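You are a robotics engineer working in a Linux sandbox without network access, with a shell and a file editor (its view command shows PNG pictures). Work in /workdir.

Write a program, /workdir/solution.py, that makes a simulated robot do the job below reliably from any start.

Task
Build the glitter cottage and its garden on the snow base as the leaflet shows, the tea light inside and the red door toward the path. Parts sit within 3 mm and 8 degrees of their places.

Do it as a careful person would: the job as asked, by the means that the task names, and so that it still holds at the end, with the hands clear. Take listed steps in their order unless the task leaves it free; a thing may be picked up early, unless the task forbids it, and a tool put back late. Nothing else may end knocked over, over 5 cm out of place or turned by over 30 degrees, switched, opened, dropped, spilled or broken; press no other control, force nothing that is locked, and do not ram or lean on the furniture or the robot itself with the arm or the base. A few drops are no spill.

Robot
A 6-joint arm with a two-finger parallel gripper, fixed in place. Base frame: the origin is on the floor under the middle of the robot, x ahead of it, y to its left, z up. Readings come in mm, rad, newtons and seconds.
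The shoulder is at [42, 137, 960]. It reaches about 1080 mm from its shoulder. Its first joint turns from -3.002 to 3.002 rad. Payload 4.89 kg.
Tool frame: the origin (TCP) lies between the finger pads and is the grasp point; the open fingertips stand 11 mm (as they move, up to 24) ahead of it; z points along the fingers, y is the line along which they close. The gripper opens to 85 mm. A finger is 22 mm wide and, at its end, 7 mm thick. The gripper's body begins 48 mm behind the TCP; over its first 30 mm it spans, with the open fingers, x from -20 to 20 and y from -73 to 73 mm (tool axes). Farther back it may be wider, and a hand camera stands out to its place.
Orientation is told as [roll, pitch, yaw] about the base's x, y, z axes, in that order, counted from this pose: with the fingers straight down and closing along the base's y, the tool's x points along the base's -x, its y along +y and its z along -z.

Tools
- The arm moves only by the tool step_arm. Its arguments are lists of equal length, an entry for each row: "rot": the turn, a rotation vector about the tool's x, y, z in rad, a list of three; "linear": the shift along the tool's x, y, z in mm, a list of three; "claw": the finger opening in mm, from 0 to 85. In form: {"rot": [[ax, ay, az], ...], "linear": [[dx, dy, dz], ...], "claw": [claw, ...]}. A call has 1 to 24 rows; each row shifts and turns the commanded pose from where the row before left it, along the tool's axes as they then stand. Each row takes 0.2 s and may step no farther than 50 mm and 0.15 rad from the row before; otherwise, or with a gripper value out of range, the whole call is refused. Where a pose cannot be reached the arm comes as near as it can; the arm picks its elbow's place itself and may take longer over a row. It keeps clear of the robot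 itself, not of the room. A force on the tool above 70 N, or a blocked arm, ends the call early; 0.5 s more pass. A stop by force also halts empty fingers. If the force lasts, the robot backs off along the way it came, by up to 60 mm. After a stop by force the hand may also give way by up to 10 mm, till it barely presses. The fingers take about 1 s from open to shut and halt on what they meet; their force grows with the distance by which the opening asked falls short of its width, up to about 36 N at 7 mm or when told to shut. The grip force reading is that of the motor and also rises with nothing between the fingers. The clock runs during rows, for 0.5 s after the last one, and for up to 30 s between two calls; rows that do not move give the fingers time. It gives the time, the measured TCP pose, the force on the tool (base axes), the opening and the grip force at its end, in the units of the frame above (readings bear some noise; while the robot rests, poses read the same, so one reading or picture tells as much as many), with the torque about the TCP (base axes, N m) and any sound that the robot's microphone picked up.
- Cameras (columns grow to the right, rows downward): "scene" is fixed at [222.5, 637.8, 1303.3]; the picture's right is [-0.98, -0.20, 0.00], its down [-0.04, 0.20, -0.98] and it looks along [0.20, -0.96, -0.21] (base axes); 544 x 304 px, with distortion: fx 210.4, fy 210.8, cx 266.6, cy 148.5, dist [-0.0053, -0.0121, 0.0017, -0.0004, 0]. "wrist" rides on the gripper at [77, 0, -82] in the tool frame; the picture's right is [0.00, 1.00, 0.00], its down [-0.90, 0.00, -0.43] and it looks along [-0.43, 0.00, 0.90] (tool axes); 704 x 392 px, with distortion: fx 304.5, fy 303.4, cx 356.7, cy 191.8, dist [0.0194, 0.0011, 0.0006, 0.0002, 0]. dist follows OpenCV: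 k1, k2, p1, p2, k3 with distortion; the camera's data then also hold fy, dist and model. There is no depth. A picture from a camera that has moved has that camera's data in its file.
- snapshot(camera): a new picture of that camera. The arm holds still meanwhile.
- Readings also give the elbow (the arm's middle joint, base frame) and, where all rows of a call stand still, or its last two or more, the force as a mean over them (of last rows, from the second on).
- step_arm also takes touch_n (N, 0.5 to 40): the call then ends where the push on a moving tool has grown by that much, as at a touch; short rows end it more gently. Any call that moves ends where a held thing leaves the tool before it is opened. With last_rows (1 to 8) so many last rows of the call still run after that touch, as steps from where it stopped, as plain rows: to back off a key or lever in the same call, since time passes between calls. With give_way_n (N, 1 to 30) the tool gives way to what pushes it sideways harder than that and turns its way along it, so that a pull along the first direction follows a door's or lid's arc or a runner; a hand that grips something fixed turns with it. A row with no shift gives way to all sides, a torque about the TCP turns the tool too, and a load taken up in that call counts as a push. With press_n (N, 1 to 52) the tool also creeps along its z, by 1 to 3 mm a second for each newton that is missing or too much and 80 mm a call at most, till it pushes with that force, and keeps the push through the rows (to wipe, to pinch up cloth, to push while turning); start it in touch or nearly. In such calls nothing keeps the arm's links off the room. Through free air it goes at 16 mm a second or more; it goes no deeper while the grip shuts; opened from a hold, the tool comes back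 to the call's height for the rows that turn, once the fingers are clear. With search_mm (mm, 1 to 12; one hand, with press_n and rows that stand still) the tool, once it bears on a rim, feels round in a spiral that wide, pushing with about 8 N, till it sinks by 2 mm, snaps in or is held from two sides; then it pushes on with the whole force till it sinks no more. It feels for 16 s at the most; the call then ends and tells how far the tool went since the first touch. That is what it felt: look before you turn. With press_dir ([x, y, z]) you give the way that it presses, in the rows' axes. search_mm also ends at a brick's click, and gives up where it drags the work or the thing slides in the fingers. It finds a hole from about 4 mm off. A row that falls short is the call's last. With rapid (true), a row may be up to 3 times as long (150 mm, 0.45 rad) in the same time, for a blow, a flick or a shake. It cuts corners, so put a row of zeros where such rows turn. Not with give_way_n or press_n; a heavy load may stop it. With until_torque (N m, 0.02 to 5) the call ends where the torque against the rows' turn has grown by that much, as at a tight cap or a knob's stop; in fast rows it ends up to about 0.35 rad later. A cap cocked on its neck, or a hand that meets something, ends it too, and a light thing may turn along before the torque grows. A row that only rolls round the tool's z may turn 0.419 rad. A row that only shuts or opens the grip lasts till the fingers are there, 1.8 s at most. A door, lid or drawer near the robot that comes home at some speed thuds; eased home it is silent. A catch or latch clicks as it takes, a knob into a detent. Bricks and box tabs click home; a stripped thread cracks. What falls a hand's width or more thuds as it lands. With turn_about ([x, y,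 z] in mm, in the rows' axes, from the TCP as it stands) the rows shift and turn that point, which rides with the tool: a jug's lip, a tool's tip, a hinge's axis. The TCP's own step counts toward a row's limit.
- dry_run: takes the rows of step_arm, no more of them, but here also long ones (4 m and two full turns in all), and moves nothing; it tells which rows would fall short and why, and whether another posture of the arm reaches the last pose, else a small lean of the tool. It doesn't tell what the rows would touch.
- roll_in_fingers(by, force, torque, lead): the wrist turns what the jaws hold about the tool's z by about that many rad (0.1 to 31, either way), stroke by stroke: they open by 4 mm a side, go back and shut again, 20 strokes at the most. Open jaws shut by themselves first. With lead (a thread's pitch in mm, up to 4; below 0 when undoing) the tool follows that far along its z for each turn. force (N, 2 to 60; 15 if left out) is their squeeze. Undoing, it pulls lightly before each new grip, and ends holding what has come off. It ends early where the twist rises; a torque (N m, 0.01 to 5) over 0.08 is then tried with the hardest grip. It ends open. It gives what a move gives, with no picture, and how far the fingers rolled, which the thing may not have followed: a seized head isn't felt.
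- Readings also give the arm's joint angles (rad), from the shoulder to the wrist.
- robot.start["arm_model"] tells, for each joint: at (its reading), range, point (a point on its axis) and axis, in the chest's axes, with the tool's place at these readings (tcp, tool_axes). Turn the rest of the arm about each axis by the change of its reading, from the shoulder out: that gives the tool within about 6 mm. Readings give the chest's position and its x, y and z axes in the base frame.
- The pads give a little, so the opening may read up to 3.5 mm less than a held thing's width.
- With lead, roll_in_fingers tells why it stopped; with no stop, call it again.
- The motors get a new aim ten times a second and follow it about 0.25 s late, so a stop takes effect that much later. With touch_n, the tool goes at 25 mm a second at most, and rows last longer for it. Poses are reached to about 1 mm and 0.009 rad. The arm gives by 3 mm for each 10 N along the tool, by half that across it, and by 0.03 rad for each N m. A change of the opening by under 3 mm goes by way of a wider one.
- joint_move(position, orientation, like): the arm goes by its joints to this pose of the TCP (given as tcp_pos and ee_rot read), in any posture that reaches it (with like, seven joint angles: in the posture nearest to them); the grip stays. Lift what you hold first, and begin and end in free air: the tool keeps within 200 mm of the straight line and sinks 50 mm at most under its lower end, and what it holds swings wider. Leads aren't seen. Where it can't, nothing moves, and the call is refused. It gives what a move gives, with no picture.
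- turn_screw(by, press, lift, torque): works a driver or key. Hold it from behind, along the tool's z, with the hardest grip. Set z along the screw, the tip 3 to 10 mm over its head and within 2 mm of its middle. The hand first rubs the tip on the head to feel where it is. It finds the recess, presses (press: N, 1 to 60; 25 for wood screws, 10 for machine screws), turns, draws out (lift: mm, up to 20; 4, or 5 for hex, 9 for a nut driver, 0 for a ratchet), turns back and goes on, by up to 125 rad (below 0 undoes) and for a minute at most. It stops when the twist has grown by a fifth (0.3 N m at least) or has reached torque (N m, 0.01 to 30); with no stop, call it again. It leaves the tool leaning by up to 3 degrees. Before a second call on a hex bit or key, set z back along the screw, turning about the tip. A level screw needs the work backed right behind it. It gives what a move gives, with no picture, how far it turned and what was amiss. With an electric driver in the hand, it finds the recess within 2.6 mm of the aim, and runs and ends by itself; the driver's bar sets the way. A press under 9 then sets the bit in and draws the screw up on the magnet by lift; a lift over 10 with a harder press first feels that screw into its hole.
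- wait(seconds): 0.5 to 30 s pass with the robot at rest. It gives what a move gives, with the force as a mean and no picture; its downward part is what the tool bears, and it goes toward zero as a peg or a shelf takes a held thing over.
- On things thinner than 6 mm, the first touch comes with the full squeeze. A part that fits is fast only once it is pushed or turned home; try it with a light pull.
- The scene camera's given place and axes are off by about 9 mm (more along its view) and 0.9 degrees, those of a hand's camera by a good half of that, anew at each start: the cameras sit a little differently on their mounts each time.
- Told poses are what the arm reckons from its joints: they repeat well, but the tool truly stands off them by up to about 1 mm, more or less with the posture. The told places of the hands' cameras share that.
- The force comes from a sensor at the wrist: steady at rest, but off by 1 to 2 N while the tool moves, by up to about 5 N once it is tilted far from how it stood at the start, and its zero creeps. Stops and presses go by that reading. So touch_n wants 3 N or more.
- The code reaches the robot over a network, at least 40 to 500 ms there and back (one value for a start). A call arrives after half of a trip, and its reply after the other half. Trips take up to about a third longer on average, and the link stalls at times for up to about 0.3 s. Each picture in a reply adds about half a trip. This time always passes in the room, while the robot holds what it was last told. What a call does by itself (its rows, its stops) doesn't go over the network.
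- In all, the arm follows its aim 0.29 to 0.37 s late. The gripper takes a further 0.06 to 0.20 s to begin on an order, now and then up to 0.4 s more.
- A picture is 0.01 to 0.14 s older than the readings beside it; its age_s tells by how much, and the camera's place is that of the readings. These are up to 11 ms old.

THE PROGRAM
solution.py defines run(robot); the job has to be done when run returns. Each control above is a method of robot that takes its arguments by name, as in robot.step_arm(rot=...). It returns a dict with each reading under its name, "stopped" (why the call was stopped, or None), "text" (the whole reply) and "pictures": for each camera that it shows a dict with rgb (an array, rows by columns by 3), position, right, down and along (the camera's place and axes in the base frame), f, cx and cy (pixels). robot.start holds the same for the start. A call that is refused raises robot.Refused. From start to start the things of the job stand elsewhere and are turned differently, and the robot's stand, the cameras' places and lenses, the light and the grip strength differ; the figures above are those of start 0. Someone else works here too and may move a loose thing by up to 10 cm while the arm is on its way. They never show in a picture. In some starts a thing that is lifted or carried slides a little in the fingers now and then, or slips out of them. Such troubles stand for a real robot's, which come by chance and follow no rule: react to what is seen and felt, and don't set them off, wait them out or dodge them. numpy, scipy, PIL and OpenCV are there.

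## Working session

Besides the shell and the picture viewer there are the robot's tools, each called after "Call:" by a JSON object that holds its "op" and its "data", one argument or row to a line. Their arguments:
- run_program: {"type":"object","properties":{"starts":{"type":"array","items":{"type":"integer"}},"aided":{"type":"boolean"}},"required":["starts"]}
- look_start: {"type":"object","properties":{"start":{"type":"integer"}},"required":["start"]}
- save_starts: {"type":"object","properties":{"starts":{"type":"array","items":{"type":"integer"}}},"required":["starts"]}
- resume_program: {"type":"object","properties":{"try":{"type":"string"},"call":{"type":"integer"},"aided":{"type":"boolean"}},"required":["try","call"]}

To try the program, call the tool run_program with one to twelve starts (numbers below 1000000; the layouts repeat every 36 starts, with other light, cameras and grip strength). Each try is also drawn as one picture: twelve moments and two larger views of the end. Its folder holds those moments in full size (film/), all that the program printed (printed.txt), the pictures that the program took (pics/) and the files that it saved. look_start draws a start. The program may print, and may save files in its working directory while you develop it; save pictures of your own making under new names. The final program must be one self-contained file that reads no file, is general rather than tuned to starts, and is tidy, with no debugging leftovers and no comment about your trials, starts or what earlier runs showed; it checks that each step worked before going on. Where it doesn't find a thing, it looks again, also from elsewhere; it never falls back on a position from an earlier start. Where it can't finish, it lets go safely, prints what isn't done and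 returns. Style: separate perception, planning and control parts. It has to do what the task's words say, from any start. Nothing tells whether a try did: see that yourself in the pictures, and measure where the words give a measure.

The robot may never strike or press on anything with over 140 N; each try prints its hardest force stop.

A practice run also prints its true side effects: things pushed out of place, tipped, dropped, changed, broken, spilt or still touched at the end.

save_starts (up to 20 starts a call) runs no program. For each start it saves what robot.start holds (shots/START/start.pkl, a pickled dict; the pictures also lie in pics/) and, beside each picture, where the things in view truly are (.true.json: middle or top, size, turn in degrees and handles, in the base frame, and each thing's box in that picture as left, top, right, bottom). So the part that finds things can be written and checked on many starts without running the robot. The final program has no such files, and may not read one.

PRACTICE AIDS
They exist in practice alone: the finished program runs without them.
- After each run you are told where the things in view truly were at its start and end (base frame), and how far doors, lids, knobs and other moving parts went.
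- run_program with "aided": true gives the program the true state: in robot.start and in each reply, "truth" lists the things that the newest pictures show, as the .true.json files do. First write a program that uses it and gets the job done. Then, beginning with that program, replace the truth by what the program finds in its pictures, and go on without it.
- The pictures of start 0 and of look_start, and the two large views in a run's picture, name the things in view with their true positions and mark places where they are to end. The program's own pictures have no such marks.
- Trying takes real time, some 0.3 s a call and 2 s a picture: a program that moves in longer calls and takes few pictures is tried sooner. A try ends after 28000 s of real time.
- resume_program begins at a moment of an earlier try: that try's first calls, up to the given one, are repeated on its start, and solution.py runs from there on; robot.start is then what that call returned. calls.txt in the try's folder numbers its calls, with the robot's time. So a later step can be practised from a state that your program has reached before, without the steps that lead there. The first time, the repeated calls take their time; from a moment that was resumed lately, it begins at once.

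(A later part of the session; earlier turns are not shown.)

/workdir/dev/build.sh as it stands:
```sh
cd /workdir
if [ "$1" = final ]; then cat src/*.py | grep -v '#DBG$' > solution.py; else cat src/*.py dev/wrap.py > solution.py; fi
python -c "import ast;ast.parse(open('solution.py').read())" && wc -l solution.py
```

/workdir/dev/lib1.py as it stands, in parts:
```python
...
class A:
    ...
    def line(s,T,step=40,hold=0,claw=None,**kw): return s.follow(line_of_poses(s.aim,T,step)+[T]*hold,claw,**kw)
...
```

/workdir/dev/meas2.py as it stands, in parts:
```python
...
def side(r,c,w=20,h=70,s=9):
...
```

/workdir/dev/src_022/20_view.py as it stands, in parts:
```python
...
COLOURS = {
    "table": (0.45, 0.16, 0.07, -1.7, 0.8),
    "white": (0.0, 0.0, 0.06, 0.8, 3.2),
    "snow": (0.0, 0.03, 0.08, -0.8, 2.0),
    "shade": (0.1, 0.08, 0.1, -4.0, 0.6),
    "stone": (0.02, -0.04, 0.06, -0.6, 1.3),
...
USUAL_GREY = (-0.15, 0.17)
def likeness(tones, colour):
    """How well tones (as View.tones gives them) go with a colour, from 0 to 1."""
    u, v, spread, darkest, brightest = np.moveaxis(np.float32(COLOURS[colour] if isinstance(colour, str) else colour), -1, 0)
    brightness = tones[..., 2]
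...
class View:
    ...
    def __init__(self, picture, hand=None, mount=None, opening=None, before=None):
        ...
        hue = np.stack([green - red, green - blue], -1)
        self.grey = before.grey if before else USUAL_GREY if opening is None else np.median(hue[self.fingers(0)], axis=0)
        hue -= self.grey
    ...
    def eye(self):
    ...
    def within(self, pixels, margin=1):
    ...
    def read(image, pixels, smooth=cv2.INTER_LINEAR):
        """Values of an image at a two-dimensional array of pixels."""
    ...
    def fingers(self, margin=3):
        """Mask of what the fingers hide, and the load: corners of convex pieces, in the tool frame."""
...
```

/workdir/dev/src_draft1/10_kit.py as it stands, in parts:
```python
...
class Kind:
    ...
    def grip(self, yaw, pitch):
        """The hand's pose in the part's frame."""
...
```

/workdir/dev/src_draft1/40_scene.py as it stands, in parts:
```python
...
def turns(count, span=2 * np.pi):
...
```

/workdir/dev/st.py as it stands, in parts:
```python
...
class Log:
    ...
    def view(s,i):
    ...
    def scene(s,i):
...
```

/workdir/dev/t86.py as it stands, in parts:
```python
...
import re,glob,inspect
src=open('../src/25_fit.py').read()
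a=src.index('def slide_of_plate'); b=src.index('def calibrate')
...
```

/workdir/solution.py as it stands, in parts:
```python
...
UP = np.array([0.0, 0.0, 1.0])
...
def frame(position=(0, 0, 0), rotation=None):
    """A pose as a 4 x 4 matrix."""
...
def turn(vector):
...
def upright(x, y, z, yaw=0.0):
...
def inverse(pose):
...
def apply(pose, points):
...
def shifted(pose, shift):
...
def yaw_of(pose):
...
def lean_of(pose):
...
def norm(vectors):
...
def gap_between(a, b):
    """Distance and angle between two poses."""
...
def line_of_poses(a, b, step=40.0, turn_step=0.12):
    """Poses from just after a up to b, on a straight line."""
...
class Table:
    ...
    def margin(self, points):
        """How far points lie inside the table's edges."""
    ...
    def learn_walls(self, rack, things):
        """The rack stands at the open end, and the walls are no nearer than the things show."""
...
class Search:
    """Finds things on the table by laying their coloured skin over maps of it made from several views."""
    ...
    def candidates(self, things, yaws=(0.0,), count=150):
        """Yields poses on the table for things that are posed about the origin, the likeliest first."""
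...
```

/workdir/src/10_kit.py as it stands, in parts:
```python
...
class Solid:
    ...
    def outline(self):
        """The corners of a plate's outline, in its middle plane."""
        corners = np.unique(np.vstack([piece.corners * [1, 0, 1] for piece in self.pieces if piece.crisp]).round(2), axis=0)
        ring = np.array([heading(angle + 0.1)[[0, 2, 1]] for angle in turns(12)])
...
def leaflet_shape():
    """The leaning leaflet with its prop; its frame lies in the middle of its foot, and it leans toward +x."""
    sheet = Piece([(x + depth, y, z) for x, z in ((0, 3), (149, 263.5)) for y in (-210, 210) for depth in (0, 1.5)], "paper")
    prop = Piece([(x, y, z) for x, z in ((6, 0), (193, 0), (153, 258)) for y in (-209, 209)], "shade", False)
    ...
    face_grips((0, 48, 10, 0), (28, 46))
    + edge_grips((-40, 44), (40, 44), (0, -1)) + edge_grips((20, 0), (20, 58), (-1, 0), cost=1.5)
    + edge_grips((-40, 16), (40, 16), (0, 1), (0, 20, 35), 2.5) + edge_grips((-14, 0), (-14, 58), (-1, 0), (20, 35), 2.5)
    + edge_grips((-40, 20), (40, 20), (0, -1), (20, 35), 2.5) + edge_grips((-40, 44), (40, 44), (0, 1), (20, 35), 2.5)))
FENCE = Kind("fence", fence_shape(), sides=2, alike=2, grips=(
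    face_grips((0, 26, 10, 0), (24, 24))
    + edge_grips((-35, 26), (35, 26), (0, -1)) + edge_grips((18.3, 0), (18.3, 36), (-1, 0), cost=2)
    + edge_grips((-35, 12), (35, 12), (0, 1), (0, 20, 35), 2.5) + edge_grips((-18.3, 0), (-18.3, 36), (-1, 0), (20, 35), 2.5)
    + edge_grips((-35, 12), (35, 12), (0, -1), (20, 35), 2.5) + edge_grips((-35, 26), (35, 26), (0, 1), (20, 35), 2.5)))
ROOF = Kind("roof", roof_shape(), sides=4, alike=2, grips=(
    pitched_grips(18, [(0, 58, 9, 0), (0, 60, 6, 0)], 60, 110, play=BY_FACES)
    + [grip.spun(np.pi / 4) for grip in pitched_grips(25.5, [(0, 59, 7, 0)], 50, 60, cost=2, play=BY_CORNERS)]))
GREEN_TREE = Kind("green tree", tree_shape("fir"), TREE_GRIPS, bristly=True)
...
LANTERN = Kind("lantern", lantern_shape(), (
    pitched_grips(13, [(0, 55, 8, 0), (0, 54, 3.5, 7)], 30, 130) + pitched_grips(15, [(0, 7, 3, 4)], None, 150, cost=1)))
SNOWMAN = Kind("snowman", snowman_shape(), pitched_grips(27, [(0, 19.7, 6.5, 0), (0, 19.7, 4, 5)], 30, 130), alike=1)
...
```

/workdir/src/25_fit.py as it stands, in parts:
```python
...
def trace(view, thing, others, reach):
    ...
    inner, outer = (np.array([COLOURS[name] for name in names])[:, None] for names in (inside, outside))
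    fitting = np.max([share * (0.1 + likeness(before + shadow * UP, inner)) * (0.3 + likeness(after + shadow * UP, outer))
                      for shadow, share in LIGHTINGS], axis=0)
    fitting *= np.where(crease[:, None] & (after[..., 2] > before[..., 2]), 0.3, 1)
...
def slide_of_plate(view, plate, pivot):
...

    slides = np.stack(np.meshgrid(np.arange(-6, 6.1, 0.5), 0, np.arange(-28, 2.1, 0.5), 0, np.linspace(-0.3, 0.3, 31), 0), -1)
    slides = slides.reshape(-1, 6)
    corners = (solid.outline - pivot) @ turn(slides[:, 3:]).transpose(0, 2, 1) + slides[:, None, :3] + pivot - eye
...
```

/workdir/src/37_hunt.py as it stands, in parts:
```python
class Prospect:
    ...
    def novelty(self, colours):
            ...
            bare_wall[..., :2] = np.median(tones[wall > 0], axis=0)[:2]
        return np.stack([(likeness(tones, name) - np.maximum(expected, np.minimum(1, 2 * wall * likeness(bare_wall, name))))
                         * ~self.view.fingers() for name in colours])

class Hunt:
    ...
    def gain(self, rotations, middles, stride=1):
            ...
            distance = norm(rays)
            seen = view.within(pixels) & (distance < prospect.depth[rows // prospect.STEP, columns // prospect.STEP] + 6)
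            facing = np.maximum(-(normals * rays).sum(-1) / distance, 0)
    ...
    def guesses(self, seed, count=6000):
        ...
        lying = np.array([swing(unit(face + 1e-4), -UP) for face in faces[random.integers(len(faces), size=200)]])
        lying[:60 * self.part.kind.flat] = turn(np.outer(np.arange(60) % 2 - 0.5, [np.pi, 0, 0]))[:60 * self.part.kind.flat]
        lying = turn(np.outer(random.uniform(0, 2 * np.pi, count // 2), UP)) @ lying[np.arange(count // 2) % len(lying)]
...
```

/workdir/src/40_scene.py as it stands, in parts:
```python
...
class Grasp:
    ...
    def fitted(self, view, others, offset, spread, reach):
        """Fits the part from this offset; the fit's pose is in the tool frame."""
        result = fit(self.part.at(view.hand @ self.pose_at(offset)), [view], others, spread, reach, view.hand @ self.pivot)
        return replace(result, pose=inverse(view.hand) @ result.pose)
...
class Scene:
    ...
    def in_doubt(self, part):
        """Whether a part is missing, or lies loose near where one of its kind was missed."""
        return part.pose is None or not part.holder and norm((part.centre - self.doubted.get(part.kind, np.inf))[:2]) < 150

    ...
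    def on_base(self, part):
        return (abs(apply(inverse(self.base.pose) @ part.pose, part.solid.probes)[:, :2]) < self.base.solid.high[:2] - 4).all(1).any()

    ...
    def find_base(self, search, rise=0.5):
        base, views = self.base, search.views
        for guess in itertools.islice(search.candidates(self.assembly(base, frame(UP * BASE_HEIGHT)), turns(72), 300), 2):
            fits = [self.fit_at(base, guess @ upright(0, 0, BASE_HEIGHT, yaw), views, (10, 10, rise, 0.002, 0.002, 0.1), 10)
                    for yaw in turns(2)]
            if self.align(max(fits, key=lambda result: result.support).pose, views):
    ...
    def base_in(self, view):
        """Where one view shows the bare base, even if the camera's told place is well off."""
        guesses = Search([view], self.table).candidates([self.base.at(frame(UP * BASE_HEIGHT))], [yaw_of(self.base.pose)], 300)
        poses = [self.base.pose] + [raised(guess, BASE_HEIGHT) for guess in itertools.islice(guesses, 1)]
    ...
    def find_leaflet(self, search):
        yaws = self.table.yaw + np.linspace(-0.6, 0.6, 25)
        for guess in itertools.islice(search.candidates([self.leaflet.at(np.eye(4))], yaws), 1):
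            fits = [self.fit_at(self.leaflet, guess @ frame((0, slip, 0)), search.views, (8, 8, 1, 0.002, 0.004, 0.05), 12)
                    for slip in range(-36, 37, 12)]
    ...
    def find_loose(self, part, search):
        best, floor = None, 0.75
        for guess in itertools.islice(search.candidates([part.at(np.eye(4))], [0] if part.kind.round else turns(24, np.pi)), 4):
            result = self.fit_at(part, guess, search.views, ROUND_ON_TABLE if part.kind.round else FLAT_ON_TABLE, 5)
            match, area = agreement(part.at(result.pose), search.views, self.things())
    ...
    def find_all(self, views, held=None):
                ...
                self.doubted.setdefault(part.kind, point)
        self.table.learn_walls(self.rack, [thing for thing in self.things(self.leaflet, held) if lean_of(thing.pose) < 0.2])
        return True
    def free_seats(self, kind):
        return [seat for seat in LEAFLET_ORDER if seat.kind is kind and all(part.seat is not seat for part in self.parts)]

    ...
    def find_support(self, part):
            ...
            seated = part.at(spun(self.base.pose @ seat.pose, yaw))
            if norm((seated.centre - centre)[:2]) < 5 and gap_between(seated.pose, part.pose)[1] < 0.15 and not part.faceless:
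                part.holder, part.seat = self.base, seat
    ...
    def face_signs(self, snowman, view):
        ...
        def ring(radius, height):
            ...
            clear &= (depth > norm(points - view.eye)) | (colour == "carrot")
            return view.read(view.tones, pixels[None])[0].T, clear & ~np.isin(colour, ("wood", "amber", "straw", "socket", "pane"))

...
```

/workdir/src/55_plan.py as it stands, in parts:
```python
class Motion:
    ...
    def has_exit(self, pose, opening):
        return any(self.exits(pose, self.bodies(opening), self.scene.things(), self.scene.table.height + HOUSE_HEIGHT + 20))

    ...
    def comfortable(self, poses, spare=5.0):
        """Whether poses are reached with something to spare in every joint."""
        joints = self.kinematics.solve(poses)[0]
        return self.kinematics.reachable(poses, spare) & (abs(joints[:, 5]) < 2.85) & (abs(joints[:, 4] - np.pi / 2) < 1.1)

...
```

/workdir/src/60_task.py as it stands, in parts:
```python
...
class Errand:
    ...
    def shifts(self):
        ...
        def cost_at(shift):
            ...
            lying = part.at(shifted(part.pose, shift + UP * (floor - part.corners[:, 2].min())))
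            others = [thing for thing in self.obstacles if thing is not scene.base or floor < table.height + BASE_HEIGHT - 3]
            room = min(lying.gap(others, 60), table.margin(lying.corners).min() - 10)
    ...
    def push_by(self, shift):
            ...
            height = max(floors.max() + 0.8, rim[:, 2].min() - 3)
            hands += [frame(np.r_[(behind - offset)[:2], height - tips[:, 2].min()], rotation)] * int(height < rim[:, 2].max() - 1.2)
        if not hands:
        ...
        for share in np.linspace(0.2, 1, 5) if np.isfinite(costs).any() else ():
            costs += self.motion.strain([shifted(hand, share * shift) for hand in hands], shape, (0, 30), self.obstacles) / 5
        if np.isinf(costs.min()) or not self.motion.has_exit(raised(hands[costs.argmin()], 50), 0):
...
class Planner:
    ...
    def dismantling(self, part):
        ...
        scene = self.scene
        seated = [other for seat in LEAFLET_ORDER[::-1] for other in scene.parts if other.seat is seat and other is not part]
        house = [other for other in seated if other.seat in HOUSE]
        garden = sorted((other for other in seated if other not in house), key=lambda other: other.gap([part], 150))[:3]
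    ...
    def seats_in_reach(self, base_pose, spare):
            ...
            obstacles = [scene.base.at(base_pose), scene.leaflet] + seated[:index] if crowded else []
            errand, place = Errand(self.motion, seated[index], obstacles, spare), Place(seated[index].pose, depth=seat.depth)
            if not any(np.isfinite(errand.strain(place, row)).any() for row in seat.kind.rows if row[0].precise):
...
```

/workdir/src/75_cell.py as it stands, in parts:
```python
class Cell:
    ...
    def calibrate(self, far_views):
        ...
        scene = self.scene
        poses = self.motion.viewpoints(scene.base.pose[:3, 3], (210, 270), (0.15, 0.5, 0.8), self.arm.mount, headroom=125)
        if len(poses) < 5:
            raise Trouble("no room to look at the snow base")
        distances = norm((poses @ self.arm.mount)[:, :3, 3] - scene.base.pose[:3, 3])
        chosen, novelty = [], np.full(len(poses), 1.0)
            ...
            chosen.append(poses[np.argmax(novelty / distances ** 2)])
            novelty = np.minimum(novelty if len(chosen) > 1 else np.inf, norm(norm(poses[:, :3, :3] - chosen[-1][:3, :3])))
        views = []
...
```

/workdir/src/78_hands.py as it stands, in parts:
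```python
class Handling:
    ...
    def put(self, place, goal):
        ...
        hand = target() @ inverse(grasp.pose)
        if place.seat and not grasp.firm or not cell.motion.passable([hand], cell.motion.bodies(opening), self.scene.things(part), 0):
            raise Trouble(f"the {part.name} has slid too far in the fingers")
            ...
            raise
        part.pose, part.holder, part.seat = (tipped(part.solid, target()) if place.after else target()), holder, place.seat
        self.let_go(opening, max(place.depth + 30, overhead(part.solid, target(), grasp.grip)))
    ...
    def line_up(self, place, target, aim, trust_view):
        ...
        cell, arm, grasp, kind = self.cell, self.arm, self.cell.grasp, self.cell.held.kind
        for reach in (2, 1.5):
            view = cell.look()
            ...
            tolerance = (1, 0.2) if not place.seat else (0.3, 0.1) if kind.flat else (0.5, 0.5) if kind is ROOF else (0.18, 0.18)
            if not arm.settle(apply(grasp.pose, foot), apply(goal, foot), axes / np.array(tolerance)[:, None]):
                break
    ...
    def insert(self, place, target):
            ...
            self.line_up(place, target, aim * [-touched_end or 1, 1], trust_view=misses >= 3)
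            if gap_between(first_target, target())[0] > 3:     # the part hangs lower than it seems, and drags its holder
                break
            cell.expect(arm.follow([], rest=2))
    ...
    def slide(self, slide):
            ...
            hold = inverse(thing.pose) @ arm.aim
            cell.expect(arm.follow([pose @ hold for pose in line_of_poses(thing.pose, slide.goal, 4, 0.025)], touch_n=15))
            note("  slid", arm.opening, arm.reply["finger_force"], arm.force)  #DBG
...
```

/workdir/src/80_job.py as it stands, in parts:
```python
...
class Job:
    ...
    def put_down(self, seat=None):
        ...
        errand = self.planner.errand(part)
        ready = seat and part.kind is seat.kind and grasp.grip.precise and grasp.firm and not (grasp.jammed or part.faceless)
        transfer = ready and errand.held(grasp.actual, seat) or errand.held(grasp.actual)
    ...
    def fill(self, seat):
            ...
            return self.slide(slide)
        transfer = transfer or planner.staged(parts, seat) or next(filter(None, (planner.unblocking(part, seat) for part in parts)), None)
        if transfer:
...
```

```bash
cd /workdir/dev; cp -r ../src /tmp/src_before_wrap; cat > wrapl.py <<'E'
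import tokenize,io,glob,ast
LIM=120
def attempt(s,row):
    lines=s.split('\n'); line=lines[row-1]; stack=[]; c=[]; prev=None
    for t in tokenize.generate_tokens(io.StringIO(s).readline):
        if t.start[0]>row: break
        if t.start[0]==row and stack and prev is not None and prev.end[0]==row and line[t.start[1]-1]==' ':
            col=stack[-1]; rank=None
            if t.string=='for': rank=0
            elif t.string in('if','or','and','else'): rank=1
            elif prev.string==',': rank=2
            elif t.string in('+','-','|','&') and line[t.end[1]]==' ': rank=3
            if rank is not None and t.start[1]<=LIM and col+len(line)-t.start[1]<=LIM and t.start[1]>col+8 and len(line)-t.start[1]>5:
                c.append((len(stack),rank,-t.start[1],col))
        if t.type==tokenize.OP and t.string in '([{': stack.append(t.end[1])
        if t.type==tokenize.OP and t.string in ')]}': stack.pop()
        prev=t
    if not c: return None
    d,r,p,col=min(c); p=-p
    lines[row-1:row]=[line[:p].rstrip(),' '*col+line[p:]]
    return '\n'.join(lines)
for f in sorted(glob.glob('/workdir/src/*.py')):
    s=open(f).read(); before=ast.dump(ast.parse(s))
    for row in range(s.count('\n')+1,0,-1):
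        l=s.split('\n')[row-1]
        if len(l)>LIM and not l.endswith('#DBG'):
            n=attempt(s,row)
            if n: s=n
            else: print(f[-12:],row,l)
    s=s.strip('\n')+'\n'
    if not f.endswith('00_head.py'): s='\n\n'+s
    assert ast.dump(ast.parse(s))==before
    open(f,'w').write(s)
E
python wrapl.py; diff -r /tmp/src_before_wrap ../src | grep '^>' | cut -c1-125 | head -120
```

```text
rc/10_kit.py 374 # A gable is too wide for the hand but between its foot and the tip of a horn, and there the pads must not slant at the tip.
c/37_hunt.py 117             rotations = turn(steps[..., 3:].reshape(-1, 3) * 1.5 / self.part.solid.radius) @ rotations[best].repeat(40, 0)
/40_scene.py 474         """Turns the snowman's pose to where the views show its face, else to its hidden side. Tells how sure that is."""
/40_scene.py 337         """Forgets a part unless the views show it where it was, or show too little to tell. Close views also measure it."""
c/60_task.py 361         """Whether, with the rack there, the plates that stand in it can go straight to their seats, each in its turn."""
c/60_task.py 309         """A transfer that takes off a seated part, if that is on the way to a loose one that no grip gets at; or None."""
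c/60_task.py 144         """Yields places where a gable lies on the base with one side sticking out, so that the pads get well past its rim."""
c/60_task.py 133         """Yields places in the rack's free grooves, with the plate rolled in its plane; a corner that leads finds the groove."""
c/60_task.py 86         """Roomy spots that the arm reaches with ease, the best first, each with a cost. A plate may also lie on the base."""
/78_hands.py 170             tolerance = (1, 0.2) if not place.seat else (0.3, 0.1) if kind.flat else (0.5, 0.5) if kind is ROOF else (0.18, 0.18)
rc/80_job.py 168         """Works till the build has passed its inspection, or patience with one seat runs out. Gives the last trouble."""
>         corners = np.unique(np.vstack([piece.corners * [1, 0, 1] for piece in self.pieces if piece.crisp]).round(2),
>                             axis=0)
>     sheet = Piece([(x + depth, y, z) for x, z in ((0, 3), (149, 263.5)) for y in (-210, 210) for depth in (0, 1.5)],
>                   "paper")
>         rows = [[grip.spun(yaw) for yaw in turns(self.sides)]
>                 for grip in sorted(self.grips, key=lambda grip: grip.cost)]
> TEA_LIGHT = Kind("tea light", light_shape(),
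>                  pitched_grips(36, [(0, 13.8, 2.6, 0), (0, 10.5, 3.5, -5)], 15, 130, step=5))
>     + edge_grips((-40, 16), (40, 16), (0, 1), (0, 20, 35), 2.5) + edge_grips((-14, 0), (-14, 58), (-1, 0),
>                                                                              (20, 35), 2.5)
>     + edge_grips((-35, 12), (35, 12), (0, 1), (0, 20, 35), 2.5) + edge_grips((-18.3, 0), (-18.3, 36), (-1, 0),
>                                                                              (20, 35), 2.5)
>     pitched_grips(13, [(0, 55, 8, 0), (0, 54, 3.5, 7)], 30, 130)
>                                             + pitched_grips(15, [(0, 7, 3, 4)], None, 150, cost=1)))
>     u, v, spread, darkest, brightest = np.moveaxis(np.float32(COLOURS[colour] if isinstance(colour, str) else colour),
>                                                    -1, 0)
>         self.grey = before.grey if before else USUAL_GREY if opening is None else np.median(hue[self.fingers(0)],
>                                                                                             axis=0)
>     fitting = np.max([share * (0.1 + likeness(before + shadow * UP, inner)) * (0.3 + likeness(after + shadow * UP,
>                                                                                               outer))
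>     slides = np.stack(np.meshgrid(np.arange(-6, 6.1, 0.5), 0, np.arange(-28, 2.1, 0.5), 0, np.linspace(-0.3, 0.3, 31),
>                                   0), -1)
>         offsets = [border + np.round(points @ turn(UP * (yaw - self.table.yaw)).T / self.STEP).astype(int)
>                    for yaw in yaws]
>         return np.stack([(likeness(tones, name)
>                           - np.maximum(expected, np.minimum(1, 2 * wall * likeness(bare_wall, name))))
>         clouds = (self.points @ rotations[batch].transpose(0, 2, 1) + middles[batch, None]
>                   for batch in batches(len(middles), 500))
>             seen = view.within(pixels) & (distance < prospect.depth[rows // prospect.STEP,
>                                                                     columns // prospect.STEP] + 6)
>         gain = np.concatenate([self.gain(rotations[batch], middles[batch], stride)
>                                for batch in batches(len(middles), 500)])
>         lying[:60 * self.part.kind.flat] = turn(np.outer(np.arange(60) % 2 - 0.5,
>                                                          [np.pi, 0, 0]))[:60 * self.part.kind.flat]
>         poses = [pose for index, pose in enumerate(poses)
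>                  if all(gap_between(pose, other)[0] > 4 for other in poses[:index])]
>         result = fit(self.part.at(view.hand @ self.pose_at(offset)), [view], others, spread, reach,
>                      view.hand @ self.pivot)
>         return part.pose is None or not part.holder and norm((part.centre
>                                                               - self.doubted.get(part.kind, np.inf))[:2]) < 150
>         return (abs(apply(inverse(self.base.pose) @ part.pose, part.solid.probes)[:, :2]) < self.base.solid.high[:2]
>                 - 4).all(1).any()
>         for guess in itertools.islice(search.candidates(self.assembly(base, frame(UP * BASE_HEIGHT)), turns(72),
>                                                         300), 2):
>             fits = [self.fit_at(base, guess @ upright(0, 0, BASE_HEIGHT, yaw), views,
>                                 (10, 10, rise, 0.002, 0.002, 0.1), 10)
>         guesses = Search([view], self.table).candidates([self.base.at(frame(UP * BASE_HEIGHT))],
>                                                         [yaw_of(self.base.pose)], 300)
>             fits = [self.fit_at(self.leaflet, guess @ frame((0, slip, 0)), search.views,
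>                                 (8, 8, 1, 0.002, 0.004, 0.05), 12)
>         for guess in itertools.islice(search.candidates([part.at(np.eye(4))], [0] if part.kind.round
>                                                         else turns(24, np.pi)), 4):
>         self.table.learn_walls(self.rack,
>                                [thing for thing in self.things(self.leaflet, held) if lean_of(thing.pose) < 0.2])
>         return [seat for seat in LEAFLET_ORDER if seat.kind is kind
>                 and all(part.seat is not seat for part in self.parts)]
>         return [seed for index, seed in enumerate(seeds)
>                 if all(norm((seed - other)[:2]) > 40 for other in seeds[:index])]
>         pose, rating = max((hunt.best(seed, self.seats_near(part.kind, seed)) for seed in seeds),
>                            key=lambda rated: rated[1])
>             if norm((seated.centre - centre)[:2]) < 5 and gap_between(seated.pose,
>                                                                       part.pose)[1] < 0.15 and not part.faceless:
>             return view.read(view.tones,
>                              pixels[None])[0].T, clear & ~np.isin(colour, ("wood", "amber", "straw", "socket", "pane"))
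> 
>                 np.minimum.at(room, near.nonzero()[0],
>                               thing.solid.distance(apply(inverse(thing.pose), spheres[near])) - 50)
>         for extra, pull, margin in [*itertools.product((0, 70), pulls, [margin]),
>                                     *itertools.product([0], sidesteps, (margin, 0))]:
>         return any(self.exits(pose, self.bodies(opening), self.scene.things(),
>                               self.scene.table.height + HOUSE_HEIGHT + 20))
>         return self.kinematics.reachable(poses, spare) & (abs(joints[:, 5]) < 2.85) & (abs(joints[:, 4]
>                                                                                            - np.pi / 2) < 1.1)
>         spots = np.array([table.point(*shares)
>                           for shares in itertools.product(np.linspace(-1, 1, 27), np.linspace(-1, 1, 37))])
>         on_base = (abs(apply(inverse(base.pose), spots)[:, :2]) < base.solid.high[:2] - 28).all(1) & (self.kind.flat
>                                                                                                       and not avoid)
>                        + 1000 * (on_base & (thing is base)) for thing in self.obstacles + list(avoid)
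>                        for rise in (6, 22)], axis=0)
>         room = np.minimum(room, table.margin(spots)
>                           - (10 if self.kind.flat else 35)) - 0.4 * norm(self.kind.solid.high - self.kind.solid.low)
>             tiers[2].extend(self.perches(level) if kind.solid.high[0] > WIDE_OPEN / 2 and kind.flat and not avoid
>                             else ())
>             yield from sorted(filter(None, (self.between(here, stop) for stop in stops)),
>                               key=lambda transfer: transfer.cost)
>             others = [thing for thing in self.obstacles if thing is not scene.base
>                       or floor < table.height + BASE_HEIGHT - 3]
>             hands += [frame(np.r_[(behind - offset)[:2], height - tips[:, 2].min()],
>                             rotation)] * int(height < rim[:, 2].max() - 1.2)
>             costs += self.motion.strain([shifted(hand, share * shift) for hand in hands], shape, (0, 30),
>                                         self.obstacles) / 5
>         transfers = (clearing(group, choice) for group in groups if is_free(group)
>                      for choice in range(4 if len(group) == 1 else 1))
>         seated = [other for seat in LEAFLET_ORDER[::-1]
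>                   for other in scene.parts if other.seat is seat and other is not part]
>             costs += [self.motion.strain([pose @ grip.pose], hand_shape(grip.ajar), (0, 25, 50), obstacles)[0]
>                       for grip in grips]
>             errand, place = Errand(self.motion, seated[index], obstacles, spare), Place(seated[index].pose,
>                                                                                         depth=seat.depth)
>         aim = frame(self.aim[:3, 3] + goal[:3, 3] - self.pose[:3, 3],
>                     goal[:3, :3] @ self.pose[:3, :3].T @ self.aim[:3, :3])
>         poses = self.motion.viewpoints(scene.base.pose[:3, 3], (210, 270), (0.15, 0.5, 0.8), self.arm.mount,
>                                        headroom=125)
>             novelty = np.minimum(novelty if len(chosen) > 1
>                                  else np.inf, norm(norm(poses[:, :3, :3] - chosen[-1][:3, :3])))
>         if place.seat and not grasp.firm or not cell.motion.passable([hand], cell.motion.bodies(opening),
>                                                                      self.scene.things(part), 0):
>         part.pose, part.holder, part.seat = (tipped(part.solid, target()) if place.after
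>                                              else target()), holder, place.seat
>             if gap_between(first_target,
>                            target())[0] > 3:     # the part hangs lower than it seems, and drags its holder
>             cell.expect(arm.follow([pose @ hold for pose in line_of_poses(thing.pose, slide.goal, 4, 0.025)],
>                                    touch_n=15))
>         ready = seat and part.kind is seat.kind and grasp.grip.precise and grasp.firm and not (grasp.jammed
>                                                                                                or part.faceless)
>         transfer = transfer or planner.staged(parts, seat) or next(filter(None, (planner.unblocking(part, seat)
>                                                                                  for part in parts)), None)
```

```bash
cd /workdir/dev; grep -n -B3 -A3 "self.perches(level)" ../src/60_task.py; sed -n '/def spots/,/def grooves\|def perches/p' ../src/60_task.py
```

```text
130-        if not self.part.standing:
131-            tiers[2].extend(Place(resting(solid, turn(UP * yaw) @ level, spot), cost=cost)
132-                            for spot, cost in spots[:4] for yaw in turns(8))
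133:            tiers[2].extend(self.perches(level) if kind.solid.high[0] > WIDE_OPEN / 2 and kind.flat and not avoid
134-                            else ())
135-        return tiers
136-
    def spots(self, avoid=(), count=8):
        """Roomy spots that the arm reaches with ease, the best first, each with a cost. A plate may also lie on the base."""
        table, base = self.scene.table, self.scene.base
        spots = np.array([table.point(*shares)
                          for shares in itertools.product(np.linspace(-1, 1, 27), np.linspace(-1, 1, 37))])
        on_base = (abs(apply(inverse(base.pose), spots)[:, :2]) < base.solid.high[:2] - 28).all(1) & (self.kind.flat
                                                                                                      and not avoid)
        spots[on_base, 2] = base.pose[2, 3]
        room = np.min([thing.solid.distance(apply(inverse(thing.pose), spots + UP * rise)) - 50 * (thing in avoid)
                       + 1000 * (on_base & (thing is base)) for thing in self.obstacles + list(avoid)
                       for rise in (6, 22)], axis=0)
        room = np.minimum(room, table.margin(spots)
                          - (10 if self.kind.flat else 35)) - 0.4 * norm(self.kind.solid.high - self.kind.solid.low)
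        costs = np.where(room > 8, self.awkwardness(spots, room), np.inf) + norm(spots - self.part.centre) / 1500
        for _ in range(count):
            best = costs.argmin()
            if np.isfinite(costs[best]):
                yield spots[best], costs[best]
                costs[norm(spots - spots[best]) < 55] = np.inf

    def awkwardness(self, spots, room):
        """A cost for working at spots with so much room around them."""
        far = norm((spots - self.motion.kinematics.origin)[..., :2])
        return 25 / np.clip(room, 8, 80) + (np.maximum(far - 820, 0) + np.maximum(520 - far, 0)
                                            + np.maximum(170 - self.scene.table.wall_room(spots), 0)) / 100

    def stops(self, avoid=()):
        """Places on the way to a seat, in three tiers: upright, half way up, and lying as the part lies now."""
        kind, solid = self.kind, self.kind.solid
        spots, tiers = list(self.spots(avoid)), ([], [], [])
        if kind.flat:
            tiers[0].extend(self.grooves([0.05]))
            tiers[1].extend(self.grooves([0.18 - np.pi / 2, np.pi / 2 - 0.18]))
        else:
            for spot, cost in spots:
                standing = Place(upright(*spot, yaw_of(self.scene.base.pose)), kind.sides, cost=cost)
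                tiers[0].append(standing)
                tiers[1].extend(Place(resting(solid, turn(UP * yaw) @ turn([0, 0.5, 0]), spot), kind.sides,
                                      after=standing, cost=cost) for yaw in turns(8) if kind in (TEA_LIGHT, ROOF))
        level = self.part.pose[:3, :3]
        if kind.flat or kind.round and abs(level[2, 2]) > 0.7:
            axis = level[:, 1 if kind.flat else 2]
            level = swing(axis * np.sign(axis[2]), UP) @ level
        elif kind.round:
            level = swing(level[:, 2], unit(level[:, 2] * [1, 1, 0])) @ level
        if not self.part.standing:
            tiers[2].extend(Place(resting(solid, turn(UP * yaw) @ level, spot), cost=cost)
                            for spot, cost in spots[:4] for yaw in turns(8))
            tiers[2].extend(self.perches(level) if kind.solid.high[0] > WIDE_OPEN / 2 and kind.flat and not avoid
                            else ())
        return tiers

    def grooves(self, rolls):
```

```bash
cd /workdir/dev; cat >> ed.py <<'E'
import re
def loose(f,*pairs):
    """like edit, but old is matched whatever its line breaks"""
    f='/workdir/src/'+f; s=open(f).read()
    for a,b in zip(pairs[::2],pairs[1::2]):
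        m=list(re.finditer(r'\s+'.join(map(re.escape,a.split())),s)); assert len(m)==1,(len(m),a)
        s=s[:m[0].start()]+b+s[m[0].end():]
    open(f,'w').write(s)
E
cat > e.py <<'E'
from ed import *
loose('10_kit.py',
'corners = np.unique(np.vstack([piece.corners * [1, 0, 1] for piece in self.pieces if piece.crisp]).round(2), axis=0)',
'''corners = np.vstack([piece.corners * [1, 0, 1] for piece in self.pieces if piece.crisp])
        corners = np.unique(corners.round(2), axis=0)''',
'sheet = Piece([(x + depth, y, z) for x, z in ((0, 3), (149, 263.5)) for y in (-210, 210) for depth in (0, 1.5)], "paper")',
'''ends = (0, 3), (149, 263.5)
    sheet = Piece([(x + depth, y, z) for x, z in ends for y in (-210, 210) for depth in (0, 1.5)], "paper")''',
'# A gable is too wide for the hand but between its foot and the tip of a horn, and there the pads must not slant at the tip.',
'# A gable fits edgewise in the hand only between its foot and the tip of a horn, where the pads must not slant.',
'''+ edge_grips((-40, 44), (40, 44), (0, -1)) + edge_grips((20, 0), (20, 58), (-1, 0), cost=1.5)
    + edge_grips((-40, 16), (40, 16), (0, 1), (0, 20, 35), 2.5) + edge_grips((-14, 0), (-14, 58), (-1, 0), (20, 35), 2.5)
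    + edge_grips((-40, 20), (40, 20), (0, -1), (20, 35), 2.5) + edge_grips((-40, 44), (40, 44), (0, 1), (20, 35), 2.5)))''',
'''+ edge_grips((-40, 44), (40, 44), (0, -1))
    + edge_grips((20, 0), (20, 58), (-1, 0), cost=1.5)
    + edge_grips((-40, 16), (40, 16), (0, 1), (0, 20, 35), 2.5)
    + edge_grips((-14, 0), (-14, 58), (-1, 0), (20, 35), 2.5)
    + edge_grips((-40, 20), (40, 20), (0, -1), (20, 35), 2.5)
    + edge_grips((-40, 44), (40, 44), (0, 1), (20, 35), 2.5)))''',
'''+ edge_grips((-35, 26), (35, 26), (0, -1)) + edge_grips((18.3, 0), (18.3, 36), (-1, 0), cost=2)
    + edge_grips((-35, 12), (35, 12), (0, 1), (0, 20, 35), 2.5) + edge_grips((-18.3, 0), (-18.3, 36), (-1, 0), (20, 35), 2.5)
    + edge_grips((-35, 12), (35, 12), (0, -1), (20, 35), 2.5) + edge_grips((-35, 26), (35, 26), (0, 1), (20, 35), 2.5)))''',
'''+ edge_grips((-35, 26), (35, 26), (0, -1))
    + edge_grips((18.3, 0), (18.3, 36), (-1, 0), cost=2)
    + edge_grips((-35, 12), (35, 12), (0, 1), (0, 20, 35), 2.5)
    + edge_grips((-18.3, 0), (-18.3, 36), (-1, 0), (20, 35), 2.5)
    + edge_grips((-35, 12), (35, 12), (0, -1), (20, 35), 2.5)
    + edge_grips((-35, 26), (35, 26), (0, 1), (20, 35), 2.5)))''',
'30, 130) + pitched_grips(15, [(0, 7, 3, 4)], None, 150, cost=1)))',
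'''30, 130)
    + pitched_grips(15, [(0, 7, 3, 4)], None, 150, cost=1)))''')
loose('20_view.py',
'u, v, spread, darkest, brightest = np.moveaxis(np.float32(COLOURS[colour] if isinstance(colour, str) else colour), -1, 0)',
'''traits = np.float32(COLOURS[colour] if isinstance(colour, str) else colour)
    u, v, spread, darkest, brightest = np.moveaxis(traits, -1, 0)''',
'self.grey = before.grey if before else USUAL_GREY if opening is None else np.median(hue[self.fingers(0)], axis=0)',
'''if before:
            self.grey = before.grey
        else:
            self.grey = USUAL_GREY if opening is None else np.median(hue[self.fingers(0)], axis=0)''')
loose('25_fit.py',
'''fitting = np.max([share * (0.1 + likeness(before + shadow * UP, inner)) * (0.3 + likeness(after + shadow * UP, outer))
                      for shadow, share in LIGHTINGS], axis=0)''',
'''fitting = np.max([share * (0.1 + likeness(before + shadow * UP, inner))
                      * (0.3 + likeness(after + shadow * UP, outer)) for shadow, share in LIGHTINGS], axis=0)''',
'''slides = np.stack(np.meshgrid(np.arange(-6, 6.1, 0.5), 0, np.arange(-28, 2.1, 0.5), 0, np.linspace(-0.3, 0.3, 31), 0), -1)
    slides = slides.reshape(-1, 6)''',
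'''slides = np.meshgrid(np.arange(-6, 6.1, 0.5), 0, np.arange(-28, 2.1, 0.5), 0, np.linspace(-0.3, 0.3, 31), 0)
    slides = np.stack(slides, -1).reshape(-1, 6)''')
loose('37_hunt.py',
'''return np.stack([(likeness(tones, name) - np.maximum(expected, np.minimum(1, 2 * wall * likeness(bare_wall, name))))
                         * ~self.view.fingers() for name in colours])''',
'''explained = [np.maximum(expected, np.minimum(1, 2 * wall * likeness(bare_wall, name))) for name in colours]
        return (np.stack([likeness(tones, name) for name in colours]) - np.stack(explained)) * ~self.view.fingers()''',
'seen = view.within(pixels) & (distance < prospect.depth[rows // prospect.STEP, columns // prospect.STEP] + 6)',
'''free = prospect.depth[rows // prospect.STEP, columns // prospect.STEP]
            seen = view.within(pixels) & (distance < free + 6)''',
'lying[:60 * self.part.kind.flat] = turn(np.outer(np.arange(60) % 2 - 0.5, [np.pi, 0, 0]))[:60 * self.part.kind.flat]',
'''if self.part.kind.flat:
            lying[:60] = turn(np.outer(np.arange(60) % 2 - 0.5, [np.pi, 0, 0]))''',
'rotations = turn(steps[..., 3:].reshape(-1, 3) * 1.5 / self.part.solid.radius) @ rotations[best].repeat(40, 0)',
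'''twists = turn(steps[..., 3:].reshape(-1, 3) * 1.5 / self.part.solid.radius)
            rotations = twists @ rotations[best].repeat(40, 0)''')
loose('40_scene.py',
'''result = fit(self.part.at(view.hand @ self.pose_at(offset)), [view], others, spread, reach, view.hand @ self.pivot)''',
'''guess = self.part.at(view.hand @ self.pose_at(offset))
        result = fit(guess, [view], others, spread, reach, view.hand @ self.pivot)''',
'return part.pose is None or not part.holder and norm((part.centre - self.doubted.get(part.kind, np.inf))[:2]) < 150',
'''missed = self.doubted.get(part.kind, np.inf)
        return part.pose is None or not part.holder and norm((part.centre - missed)[:2]) < 150''',
'return (abs(apply(inverse(self.base.pose) @ part.pose, part.solid.probes)[:, :2]) < self.base.solid.high[:2] - 4).all(1).any()',
'''local = apply(inverse(self.base.pose) @ part.pose, part.solid.probes)
        return (abs(local[:, :2]) < self.base.solid.high[:2] - 4).all(1).any()''',
'''for guess in itertools.islice(search.candidates(self.assembly(base, frame(UP * BASE_HEIGHT)), turns(72), 300), 2):
            fits = [self.fit_at(base, guess @ upright(0, 0, BASE_HEIGHT, yaw), views, (10, 10, rise, 0.002, 0.002, 0.1), 10)
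                    for yaw in turns(2)]''',
'''guesses = search.candidates(self.assembly(base, frame(UP * BASE_HEIGHT)), turns(72), 300)
        spread = (10, 10, rise, 0.002, 0.002, 0.1)
        for guess in itertools.islice(guesses, 2):
            fits = [self.fit_at(base, guess @ upright(0, 0, BASE_HEIGHT, yaw), views, spread, 10) for yaw in turns(2)]''',
'guesses = Search([view], self.table).candidates([self.base.at(frame(UP * BASE_HEIGHT))], [yaw_of(self.base.pose)], 300)',
'''search = Search([view], self.table)
        guesses = search.candidates([self.base.at(frame(UP * BASE_HEIGHT))], [yaw_of(self.base.pose)], 300)''',
'''yaws = self.table.yaw + np.linspace(-0.6, 0.6, 25)''',
'''yaws, spread = self.table.yaw + np.linspace(-0.6, 0.6, 25), (8, 8, 1, 0.002, 0.004, 0.05)''',
'search.views, (8, 8, 1, 0.002, 0.004, 0.05), 12)', 'search.views, spread, 12)',
'''for guess in itertools.islice(search.candidates([part.at(np.eye(4))], [0] if part.kind.round else turns(24, np.pi)), 4):
            result = self.fit_at(part, guess, search.views, ROUND_ON_TABLE if part.kind.round else FLAT_ON_TABLE, 5)''',
'''yaws, spread = ([0], ROUND_ON_TABLE) if part.kind.round else (turns(24, np.pi), FLAT_ON_TABLE)
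        for guess in itertools.islice(search.candidates([part.at(np.eye(4))], yaws), 4):
            result = self.fit_at(part, guess, search.views, spread, 5)''',
'self.table.learn_walls(self.rack, [thing for thing in self.things(self.leaflet, held) if lean_of(thing.pose) < 0.2])',
'''standing = [thing for thing in self.things(self.leaflet, held) if lean_of(thing.pose) < 0.2]
        self.table.learn_walls(self.rack, standing)''',
'return [seat for seat in LEAFLET_ORDER if seat.kind is kind and all(part.seat is not seat for part in self.parts)]',
'''taken = [part.seat for part in self.parts]
        return [seat for seat in LEAFLET_ORDER if seat.kind is kind and seat not in taken]''',
'if norm((seated.centre - centre)[:2]) < 5 and gap_between(seated.pose, part.pose)[1] < 0.15 and not part.faceless:',
'''distance, angle = norm((seated.centre - centre)[:2]), gap_between(seated.pose, part.pose)[1]
            if distance < 5 and angle < 0.15 and not part.faceless:''',
'return view.read(view.tones, pixels[None])[0].T, clear & ~np.isin(colour, ("wood", "amber", "straw", "socket", "pane"))',
'''clear &= ~np.isin(colour, ("wood", "amber", "straw", "socket", "pane"))
            return view.read(view.tones, pixels[None])[0].T, clear''',
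"Turns the snowman's pose to where the views show its face, else to its hidden side. Tells how sure that is.",
"Turns the snowman's pose to where the views show its face, else to its hidden side. Tells how surely.",
'"""Forgets a part unless the views show it where it was, or show too little to tell. Close views also measure it."""',
'"""Forgets a part unless the views show it where it was, or show too little. Close views also measure it."""')
loose('55_plan.py',
'return any(self.exits(pose, self.bodies(opening), self.scene.things(), self.scene.table.height + HOUSE_HEIGHT + 20))',
'''level = self.scene.table.height + HOUSE_HEIGHT + 20
        return any(self.exits(pose, self.bodies(opening), self.scene.things(), level))''',
'''joints = self.kinematics.solve(poses)[0]
        return self.kinematics.reachable(poses, spare) & (abs(joints[:, 5]) < 2.85) & (abs(joints[:, 4] - np.pi / 2) < 1.1)''',
'''tilt, roll = self.kinematics.solve(poses)[0][:, 4:].T
        return self.kinematics.reachable(poses, spare) & (abs(roll) < 2.85) & (abs(tilt - np.pi / 2) < 1.1)''')
loose('60_task.py',
'Roomy spots that the arm reaches with ease, the best first, each with a cost. A plate may also lie on the base.',
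'Roomy spots in easy reach, the best first, each with a cost. A plate may also lie on the base.',
'on_base = (abs(apply(inverse(base.pose), spots)[:, :2]) < base.solid.high[:2] - 28).all(1) & (self.kind.flat and not avoid)',
'''on_base = (abs(apply(inverse(base.pose), spots)[:, :2]) < base.solid.high[:2] - 28).all(1)
        on_base &= self.kind.flat and not avoid''',
'+ 1000 * (on_base & (thing is base)) for thing in self.obstacles + list(avoid) for rise in (6, 22)], axis=0)',
'''+ 1000 * (on_base & (thing is base))
                       for thing in self.obstacles + list(avoid) for rise in (6, 22)], axis=0)''',
'room = np.minimum(room, table.margin(spots) - (10 if self.kind.flat else 35)) - 0.4 * norm(self.kind.solid.high - self.kind.solid.low)',
'''room = np.minimum(room, table.margin(spots) - (10 if self.kind.flat else 35))
        room -= 0.4 * norm(self.kind.solid.high - self.kind.solid.low)''',
'tiers[2].extend(self.perches(level) if kind.solid.high[0] > WIDE_OPEN / 2 and kind.flat and not avoid else ())',
'''if kind.flat and solid.high[0] > WIDE_OPEN / 2 and not avoid:
                tiers[2].extend(self.perches(level))''',
"Yields places in the rack's free grooves, with the plate rolled in its plane; a corner that leads finds the groove.",
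"Yields places in the rack's free grooves, with the plate rolled so that a corner leads the way in.",
'Yields places where a gable lies on the base with one side sticking out, so that the pads get well past its rim.',
'Yields places where a gable lies on the base with one side sticking out, for the pads to get past its rim.',
'others = [thing for thing in self.obstacles if thing is not scene.base or floor < table.height + BASE_HEIGHT - 3]',
'''off_base = floor < table.height + BASE_HEIGHT - 3
            others = [thing for thing in self.obstacles if off_base or thing is not scene.base]''',
'hands += [frame(np.r_[(behind - offset)[:2], height - tips[:, 2].min()], rotation)] * int(height < rim[:, 2].max() - 1.2)',
'''if height < rim[:, 2].max() - 1.2:
                hands.append(frame(np.r_[(behind - offset)[:2], height - tips[:, 2].min()], rotation))''',
'costs += self.motion.strain([shifted(hand, share * shift) for hand in hands], shape, (0, 30), self.obstacles) / 5',
'''moved = [shifted(hand, share * shift) for hand in hands]
            costs += self.motion.strain(moved, shape, (0, 30), self.obstacles) / 5''',
'A transfer that takes off a seated part, if that is on the way to a loose one that no grip gets at; or None.',
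'A transfer that takes off a seated part on the way to a loose one that no grip gets at; or None.',
'seated = [other for seat in LEAFLET_ORDER[::-1] for other in scene.parts if other.seat is seat and other is not part]',
'''seated = [other for seat in LEAFLET_ORDER[::-1] for other in scene.parts
                  if other.seat is seat and other is not part]''',
'errand, place = Errand(self.motion, seated[index], obstacles, spare), Place(seated[index].pose, depth=seat.depth)',
'''errand = Errand(self.motion, seated[index], obstacles, spare)
            place = Place(seated[index].pose, depth=seat.depth)''',
'Whether, with the rack there, the plates that stand in it can go straight to their seats, each in its turn.',
'Whether, with the rack there, the plates in it can go straight to their seats, each in its turn.')
loose('75_cell.py',
'poses = self.motion.viewpoints(scene.base.pose[:3, 3], (210, 270), (0.15, 0.5, 0.8), self.arm.mount, headroom=125)',
'''middle = scene.base.pose[:3, 3]
        poses = self.motion.viewpoints(middle, (210, 270), (0.15, 0.5, 0.8), self.arm.mount, headroom=125)''',
'[:, :3, 3] - scene.base.pose[:3, 3])','[:, :3, 3] - middle)',
'novelty = np.minimum(novelty if len(chosen) > 1 else np.inf, norm(norm(poses[:, :3, :3] - chosen[-1][:3, :3])))',
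'''difference = norm(norm(poses[:, :3, :3] - chosen[-1][:3, :3]))
            novelty = np.minimum(novelty, difference) if len(chosen) > 1 else difference''')
loose('78_hands.py',
'if place.seat and not grasp.firm or not cell.motion.passable([hand], cell.motion.bodies(opening), self.scene.things(part), 0):',
'''has_room = cell.motion.passable([hand], cell.motion.bodies(opening), self.scene.things(part), 0)
        if place.seat and not grasp.firm or not has_room:''',
'part.pose, part.holder, part.seat = (tipped(part.solid, target()) if place.after else target()), holder, place.seat',
'''part.pose = tipped(part.solid, target()) if place.after else target()
        part.holder, part.seat = holder, place.seat''',
'''if gap_between(first_target, target())[0] > 3:     # the part hangs lower than it seems, and drags its holder
                break''',
'''if gap_between(first_target, target())[0] > 3:
                break       # the part hangs lower than it seems, and drags its holder''',
'cell.expect(arm.follow([pose @ hold for pose in line_of_poses(thing.pose, slide.goal, 4, 0.025)], touch_n=15))',
'''way = [pose @ hold for pose in line_of_poses(thing.pose, slide.goal, 4, 0.025)]
            cell.expect(arm.follow(way, touch_n=15))''',
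'''            tolerance = (1, 0.2) if not place.seat else (0.3, 0.1) if kind.flat else (0.5, 0.5) if kind is ROOF else (0.18, 0.18)
            if not arm.settle(''', '''if not arm.settle(''',
'''        for reach in (2, 1.5):''','''tolerance = ((1, 0.2) if not place.seat else (0.3, 0.1) if kind.flat
                     else (0.5, 0.5) if kind is ROOF else (0.18, 0.18))
        for reach in (2, 1.5):''')
loose('80_job.py',
'ready = seat and part.kind is seat.kind and grasp.grip.precise and grasp.firm and not (grasp.jammed or part.faceless)',
'''well_held = grasp.grip.precise and grasp.firm and not grasp.jammed
        ready = seat and part.kind is seat.kind and well_held and not part.faceless''',
'transfer = transfer or planner.staged(parts, seat) or next(filter(None, (planner.unblocking(part, seat) for part in parts)), None)',
'''unblockings = (planner.unblocking(part, seat) for part in parts)
        transfer = transfer or planner.staged(parts, seat) or next(filter(None, unblockings), None)''',
'Works till the build has passed its inspection, or patience with one seat runs out. Gives the last trouble.',
'Works till the build passes its inspection, or patience with one seat runs out. Gives the last trouble.')
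E
python e.py && cd .. && sh dev/build.sh final && awk 'length>120 {print NR": "$0}' solution.py; sed -n '/def line_up/,/def square/p' src/78_hands.py; python - <<'E'
import re
s=open('/workdir/solution.py').read()
print([s[:m.start()].count('\n') for m in re.finditer(r'\n\n\n\n',s)], [s[m.start()-20:m.end()+20] for m in re.finditer(r'[^\n=]\n\n(# ====|class |def |@data)',s)])
E
```

```text
3172 solution.py
    def line_up(self, place, target, aim, trust_view):
        """Brings the held part just over its guides, by the pictures of both."""
        cell, arm, grasp, kind = self.cell, self.arm, self.cell.grasp, self.cell.held.kind
        tolerance = ((1, 0.2) if not place.seat else (0.3, 0.1) if kind.flat
                     else (0.5, 0.5) if kind is ROOF else (0.18, 0.18))
        for reach in (2, 1.5):
            view = cell.look()
            cell.confirm(place.holder, [view], reach)
            self.confirm_held(view, clean=trust_view)
            if kind is ROOF:
                self.scene.measure_sway(view)
            axes = (place.holder.pose @ place.seat.pose if place.seat else place.holder.pose)[:2, :2].T
            goal = shifted(target(), np.r_[(aim + [0, self.scene.sway * (kind is ROOF)]) @ axes, 0])
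            hand = raised(goal, place.depth + self.HOVER) @ inverse(grasp.pose)
            distance, angle = gap_between(hand, arm.pose)
            if angle > 0.012 or distance > 2.5:
                cell.expect(arm.correct(hand, 10))
            heights = apply(goal, kind.solid.corners)[:, 2]
            foot = kind.solid.corners[heights < heights.min() + 0.5].mean(0)
            if not arm.settle(apply(grasp.pose, foot), apply(goal, foot), axes / np.array(tolerance)[:, None]):
                break
        cell.expect()

    def square_gables(self, goal):
[] []
```

```bash
cd /workdir/dev; export OMP_NUM_THREADS=1; (timeout 150 python t90.py 7 14 2>&1 | cut -c1-130 | tail -16) & (timeout 200 python t89.py 031_start139 330 lantern 2>&1 | cut -c1-130 | tail -8); wait; head -30 t89.py; ls
```

```text
Traceback (most recent call last):
  File "/workdir/dev/t89.py", line 5, in <module>
    d=S[int(sys.argv[2])]; sc=Scene(); sc.table=Table(*d['table']); big=[sc.base,sc.rack,sc.leaflet]
      ~^^^^^^^^^^^^^^^^^^
KeyError: 330
0 33 [ 66. -73.   1.] fence a0 z14 r660 1s E35>55R 0>0S
1 22 [94. 66. 33.] green tree a0 z15 r853 1s 10>10S
2 21 [159.  88.  -4.] green tree a104 z0 r848 9s 17>10Tb3 40>50T 10>10S
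3 15 [-39. -48.  17.] fence a70 z13 r787 1s E25>45R fenc0>0S 0>0S
4 7 [-82. -28.  33.] cream tree a0 z14 r713 0s 10>10S
5 26 [11. 24. 83.] side wall a37 z75 r727 0s 54>0S
6 18 [ 85. -76.   1.] fence a0 z14 r621 1s E45>45R 0>0S
7 23 [-55.  32.  32.] side wall a60 z12 r677 5s E41>20T E35>55R side0>0S 0>0S
8 12 [ 57. 117.  -4.] green tree a104 z0 r897 7s 54>40T 50>40T 0>0S
9 16 [ -16. -122.   -7.] lantern a91 z-1 r745 1s 51>40T 10>10S
10 15 [34. 31. 63.] side wall a88 z47 r865 0s 2>0S
11 15 [ 89. -12.  10.] green tree a104 z13 r826 2s 64>40T 10>10S
12 24 [ 6. 33. 87.] roof a7 z59 r785 3s 7>0S NOROUTEL01
13 2 [-151.   14.   -3.] cream tree a104 z0 r880 5s 4>10T 30>60T 20>20S
import rec
from rec import *
from replay import Replay
run=sys.argv[1]; R=Replay(run); S=pickle.load(open(R.dir+'/states.pkl','rb'))
d=S[int(sys.argv[2])]; sc=Scene(); sc.table=Table(*d['table']); big=[sc.base,sc.rack,sc.leaflet]
for t,p in zip(big+sc.parts,d['poses']): t.pose=p
for p,h,k in zip(sc.parts,d['holders'],d['seats']): p.holder=None if h is None else big[h]; p.seat=None if k is None else LEAFLET_ORDER[k]; p.nose_seen=True
P=Planner(Motion(Kinematics(R.start),sc)); p=[q for q in sc.parts if q.name==sys.argv[3]][0]
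print(recover(None,(sc,P,p,{})))
b0.log
b1.log
ba0.py
brief.py
build.sh
calls.py
col0.py
common.py
e.py
ed.py
eg.py
events.py
exp_scene.py
exp_survey.py
falls0.pkl
falls1.pkl
fine.py
fine2.py
g0.log
g1.log
gen.py
gids.txt
h1.log
hov1.pkl
hov7.pkl
lay.py
leaf.py
lib0.py
lib1.py
meas.py
meas2.py
nose.py
noses.pkl
nt.sh
ortho.py
phys.py
pics.py
poses.pkl
r0.log
r0.pkl
r1.log
r1.pkl
reach.py
rec.py
rec_more.py
replay.py
restate.py
rs.py
scenes.pkl
scn.py
shapefit.py
sheet.py
sim.py
snap.py
src_017
src_018
src_019
src_020
src_022
src_draft1
st.py
t1.py
t10.py
t11.py
t12.py
t13.py
t2.py
t20.py
t21.py
t22.py
t23.py
t24.py
t3.py
t30.py
t31.py
t32.py
t33.py
t34.py
t35.py
t36.py
t37.py
t38.py
t4.py
t40.py
t41.py
t42.py
t43.py
t44.py
t45.py
t46.py
t47.py
t48.py
t49.py
t5.py
t50.py
t51.py
t52.py
t53.py
t54.py
t55.py
t56.py
t57.py
t58.py
t59.py
t6.py
t60.py
t61.py
t62.py
t63.py
t64.py
t65.py
t66.py
t67.py
t68.py
t69.py
t7.py
t70.py
t71.py
t72.py
t73.py
t74.py
t75.py
t76.py
t77.py
t78.py
t79.py
t8.py
t80.py
t81.py
t82.py
t83.py
t84.py
t85.py
t86.py
t87.py
t88.py
t89.py
t9.py
t90.py
t91.py
tk.py
wrap.py
wrapl.py
x0.log
x1.log
```

```bash
cd /workdir; sh dev/build.sh; cp -r src dev/src_033; df -h /workdir | tail -1
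```

```text
3298 solution.py
/dev/vda        252G  8.5G   73G  11% /
```

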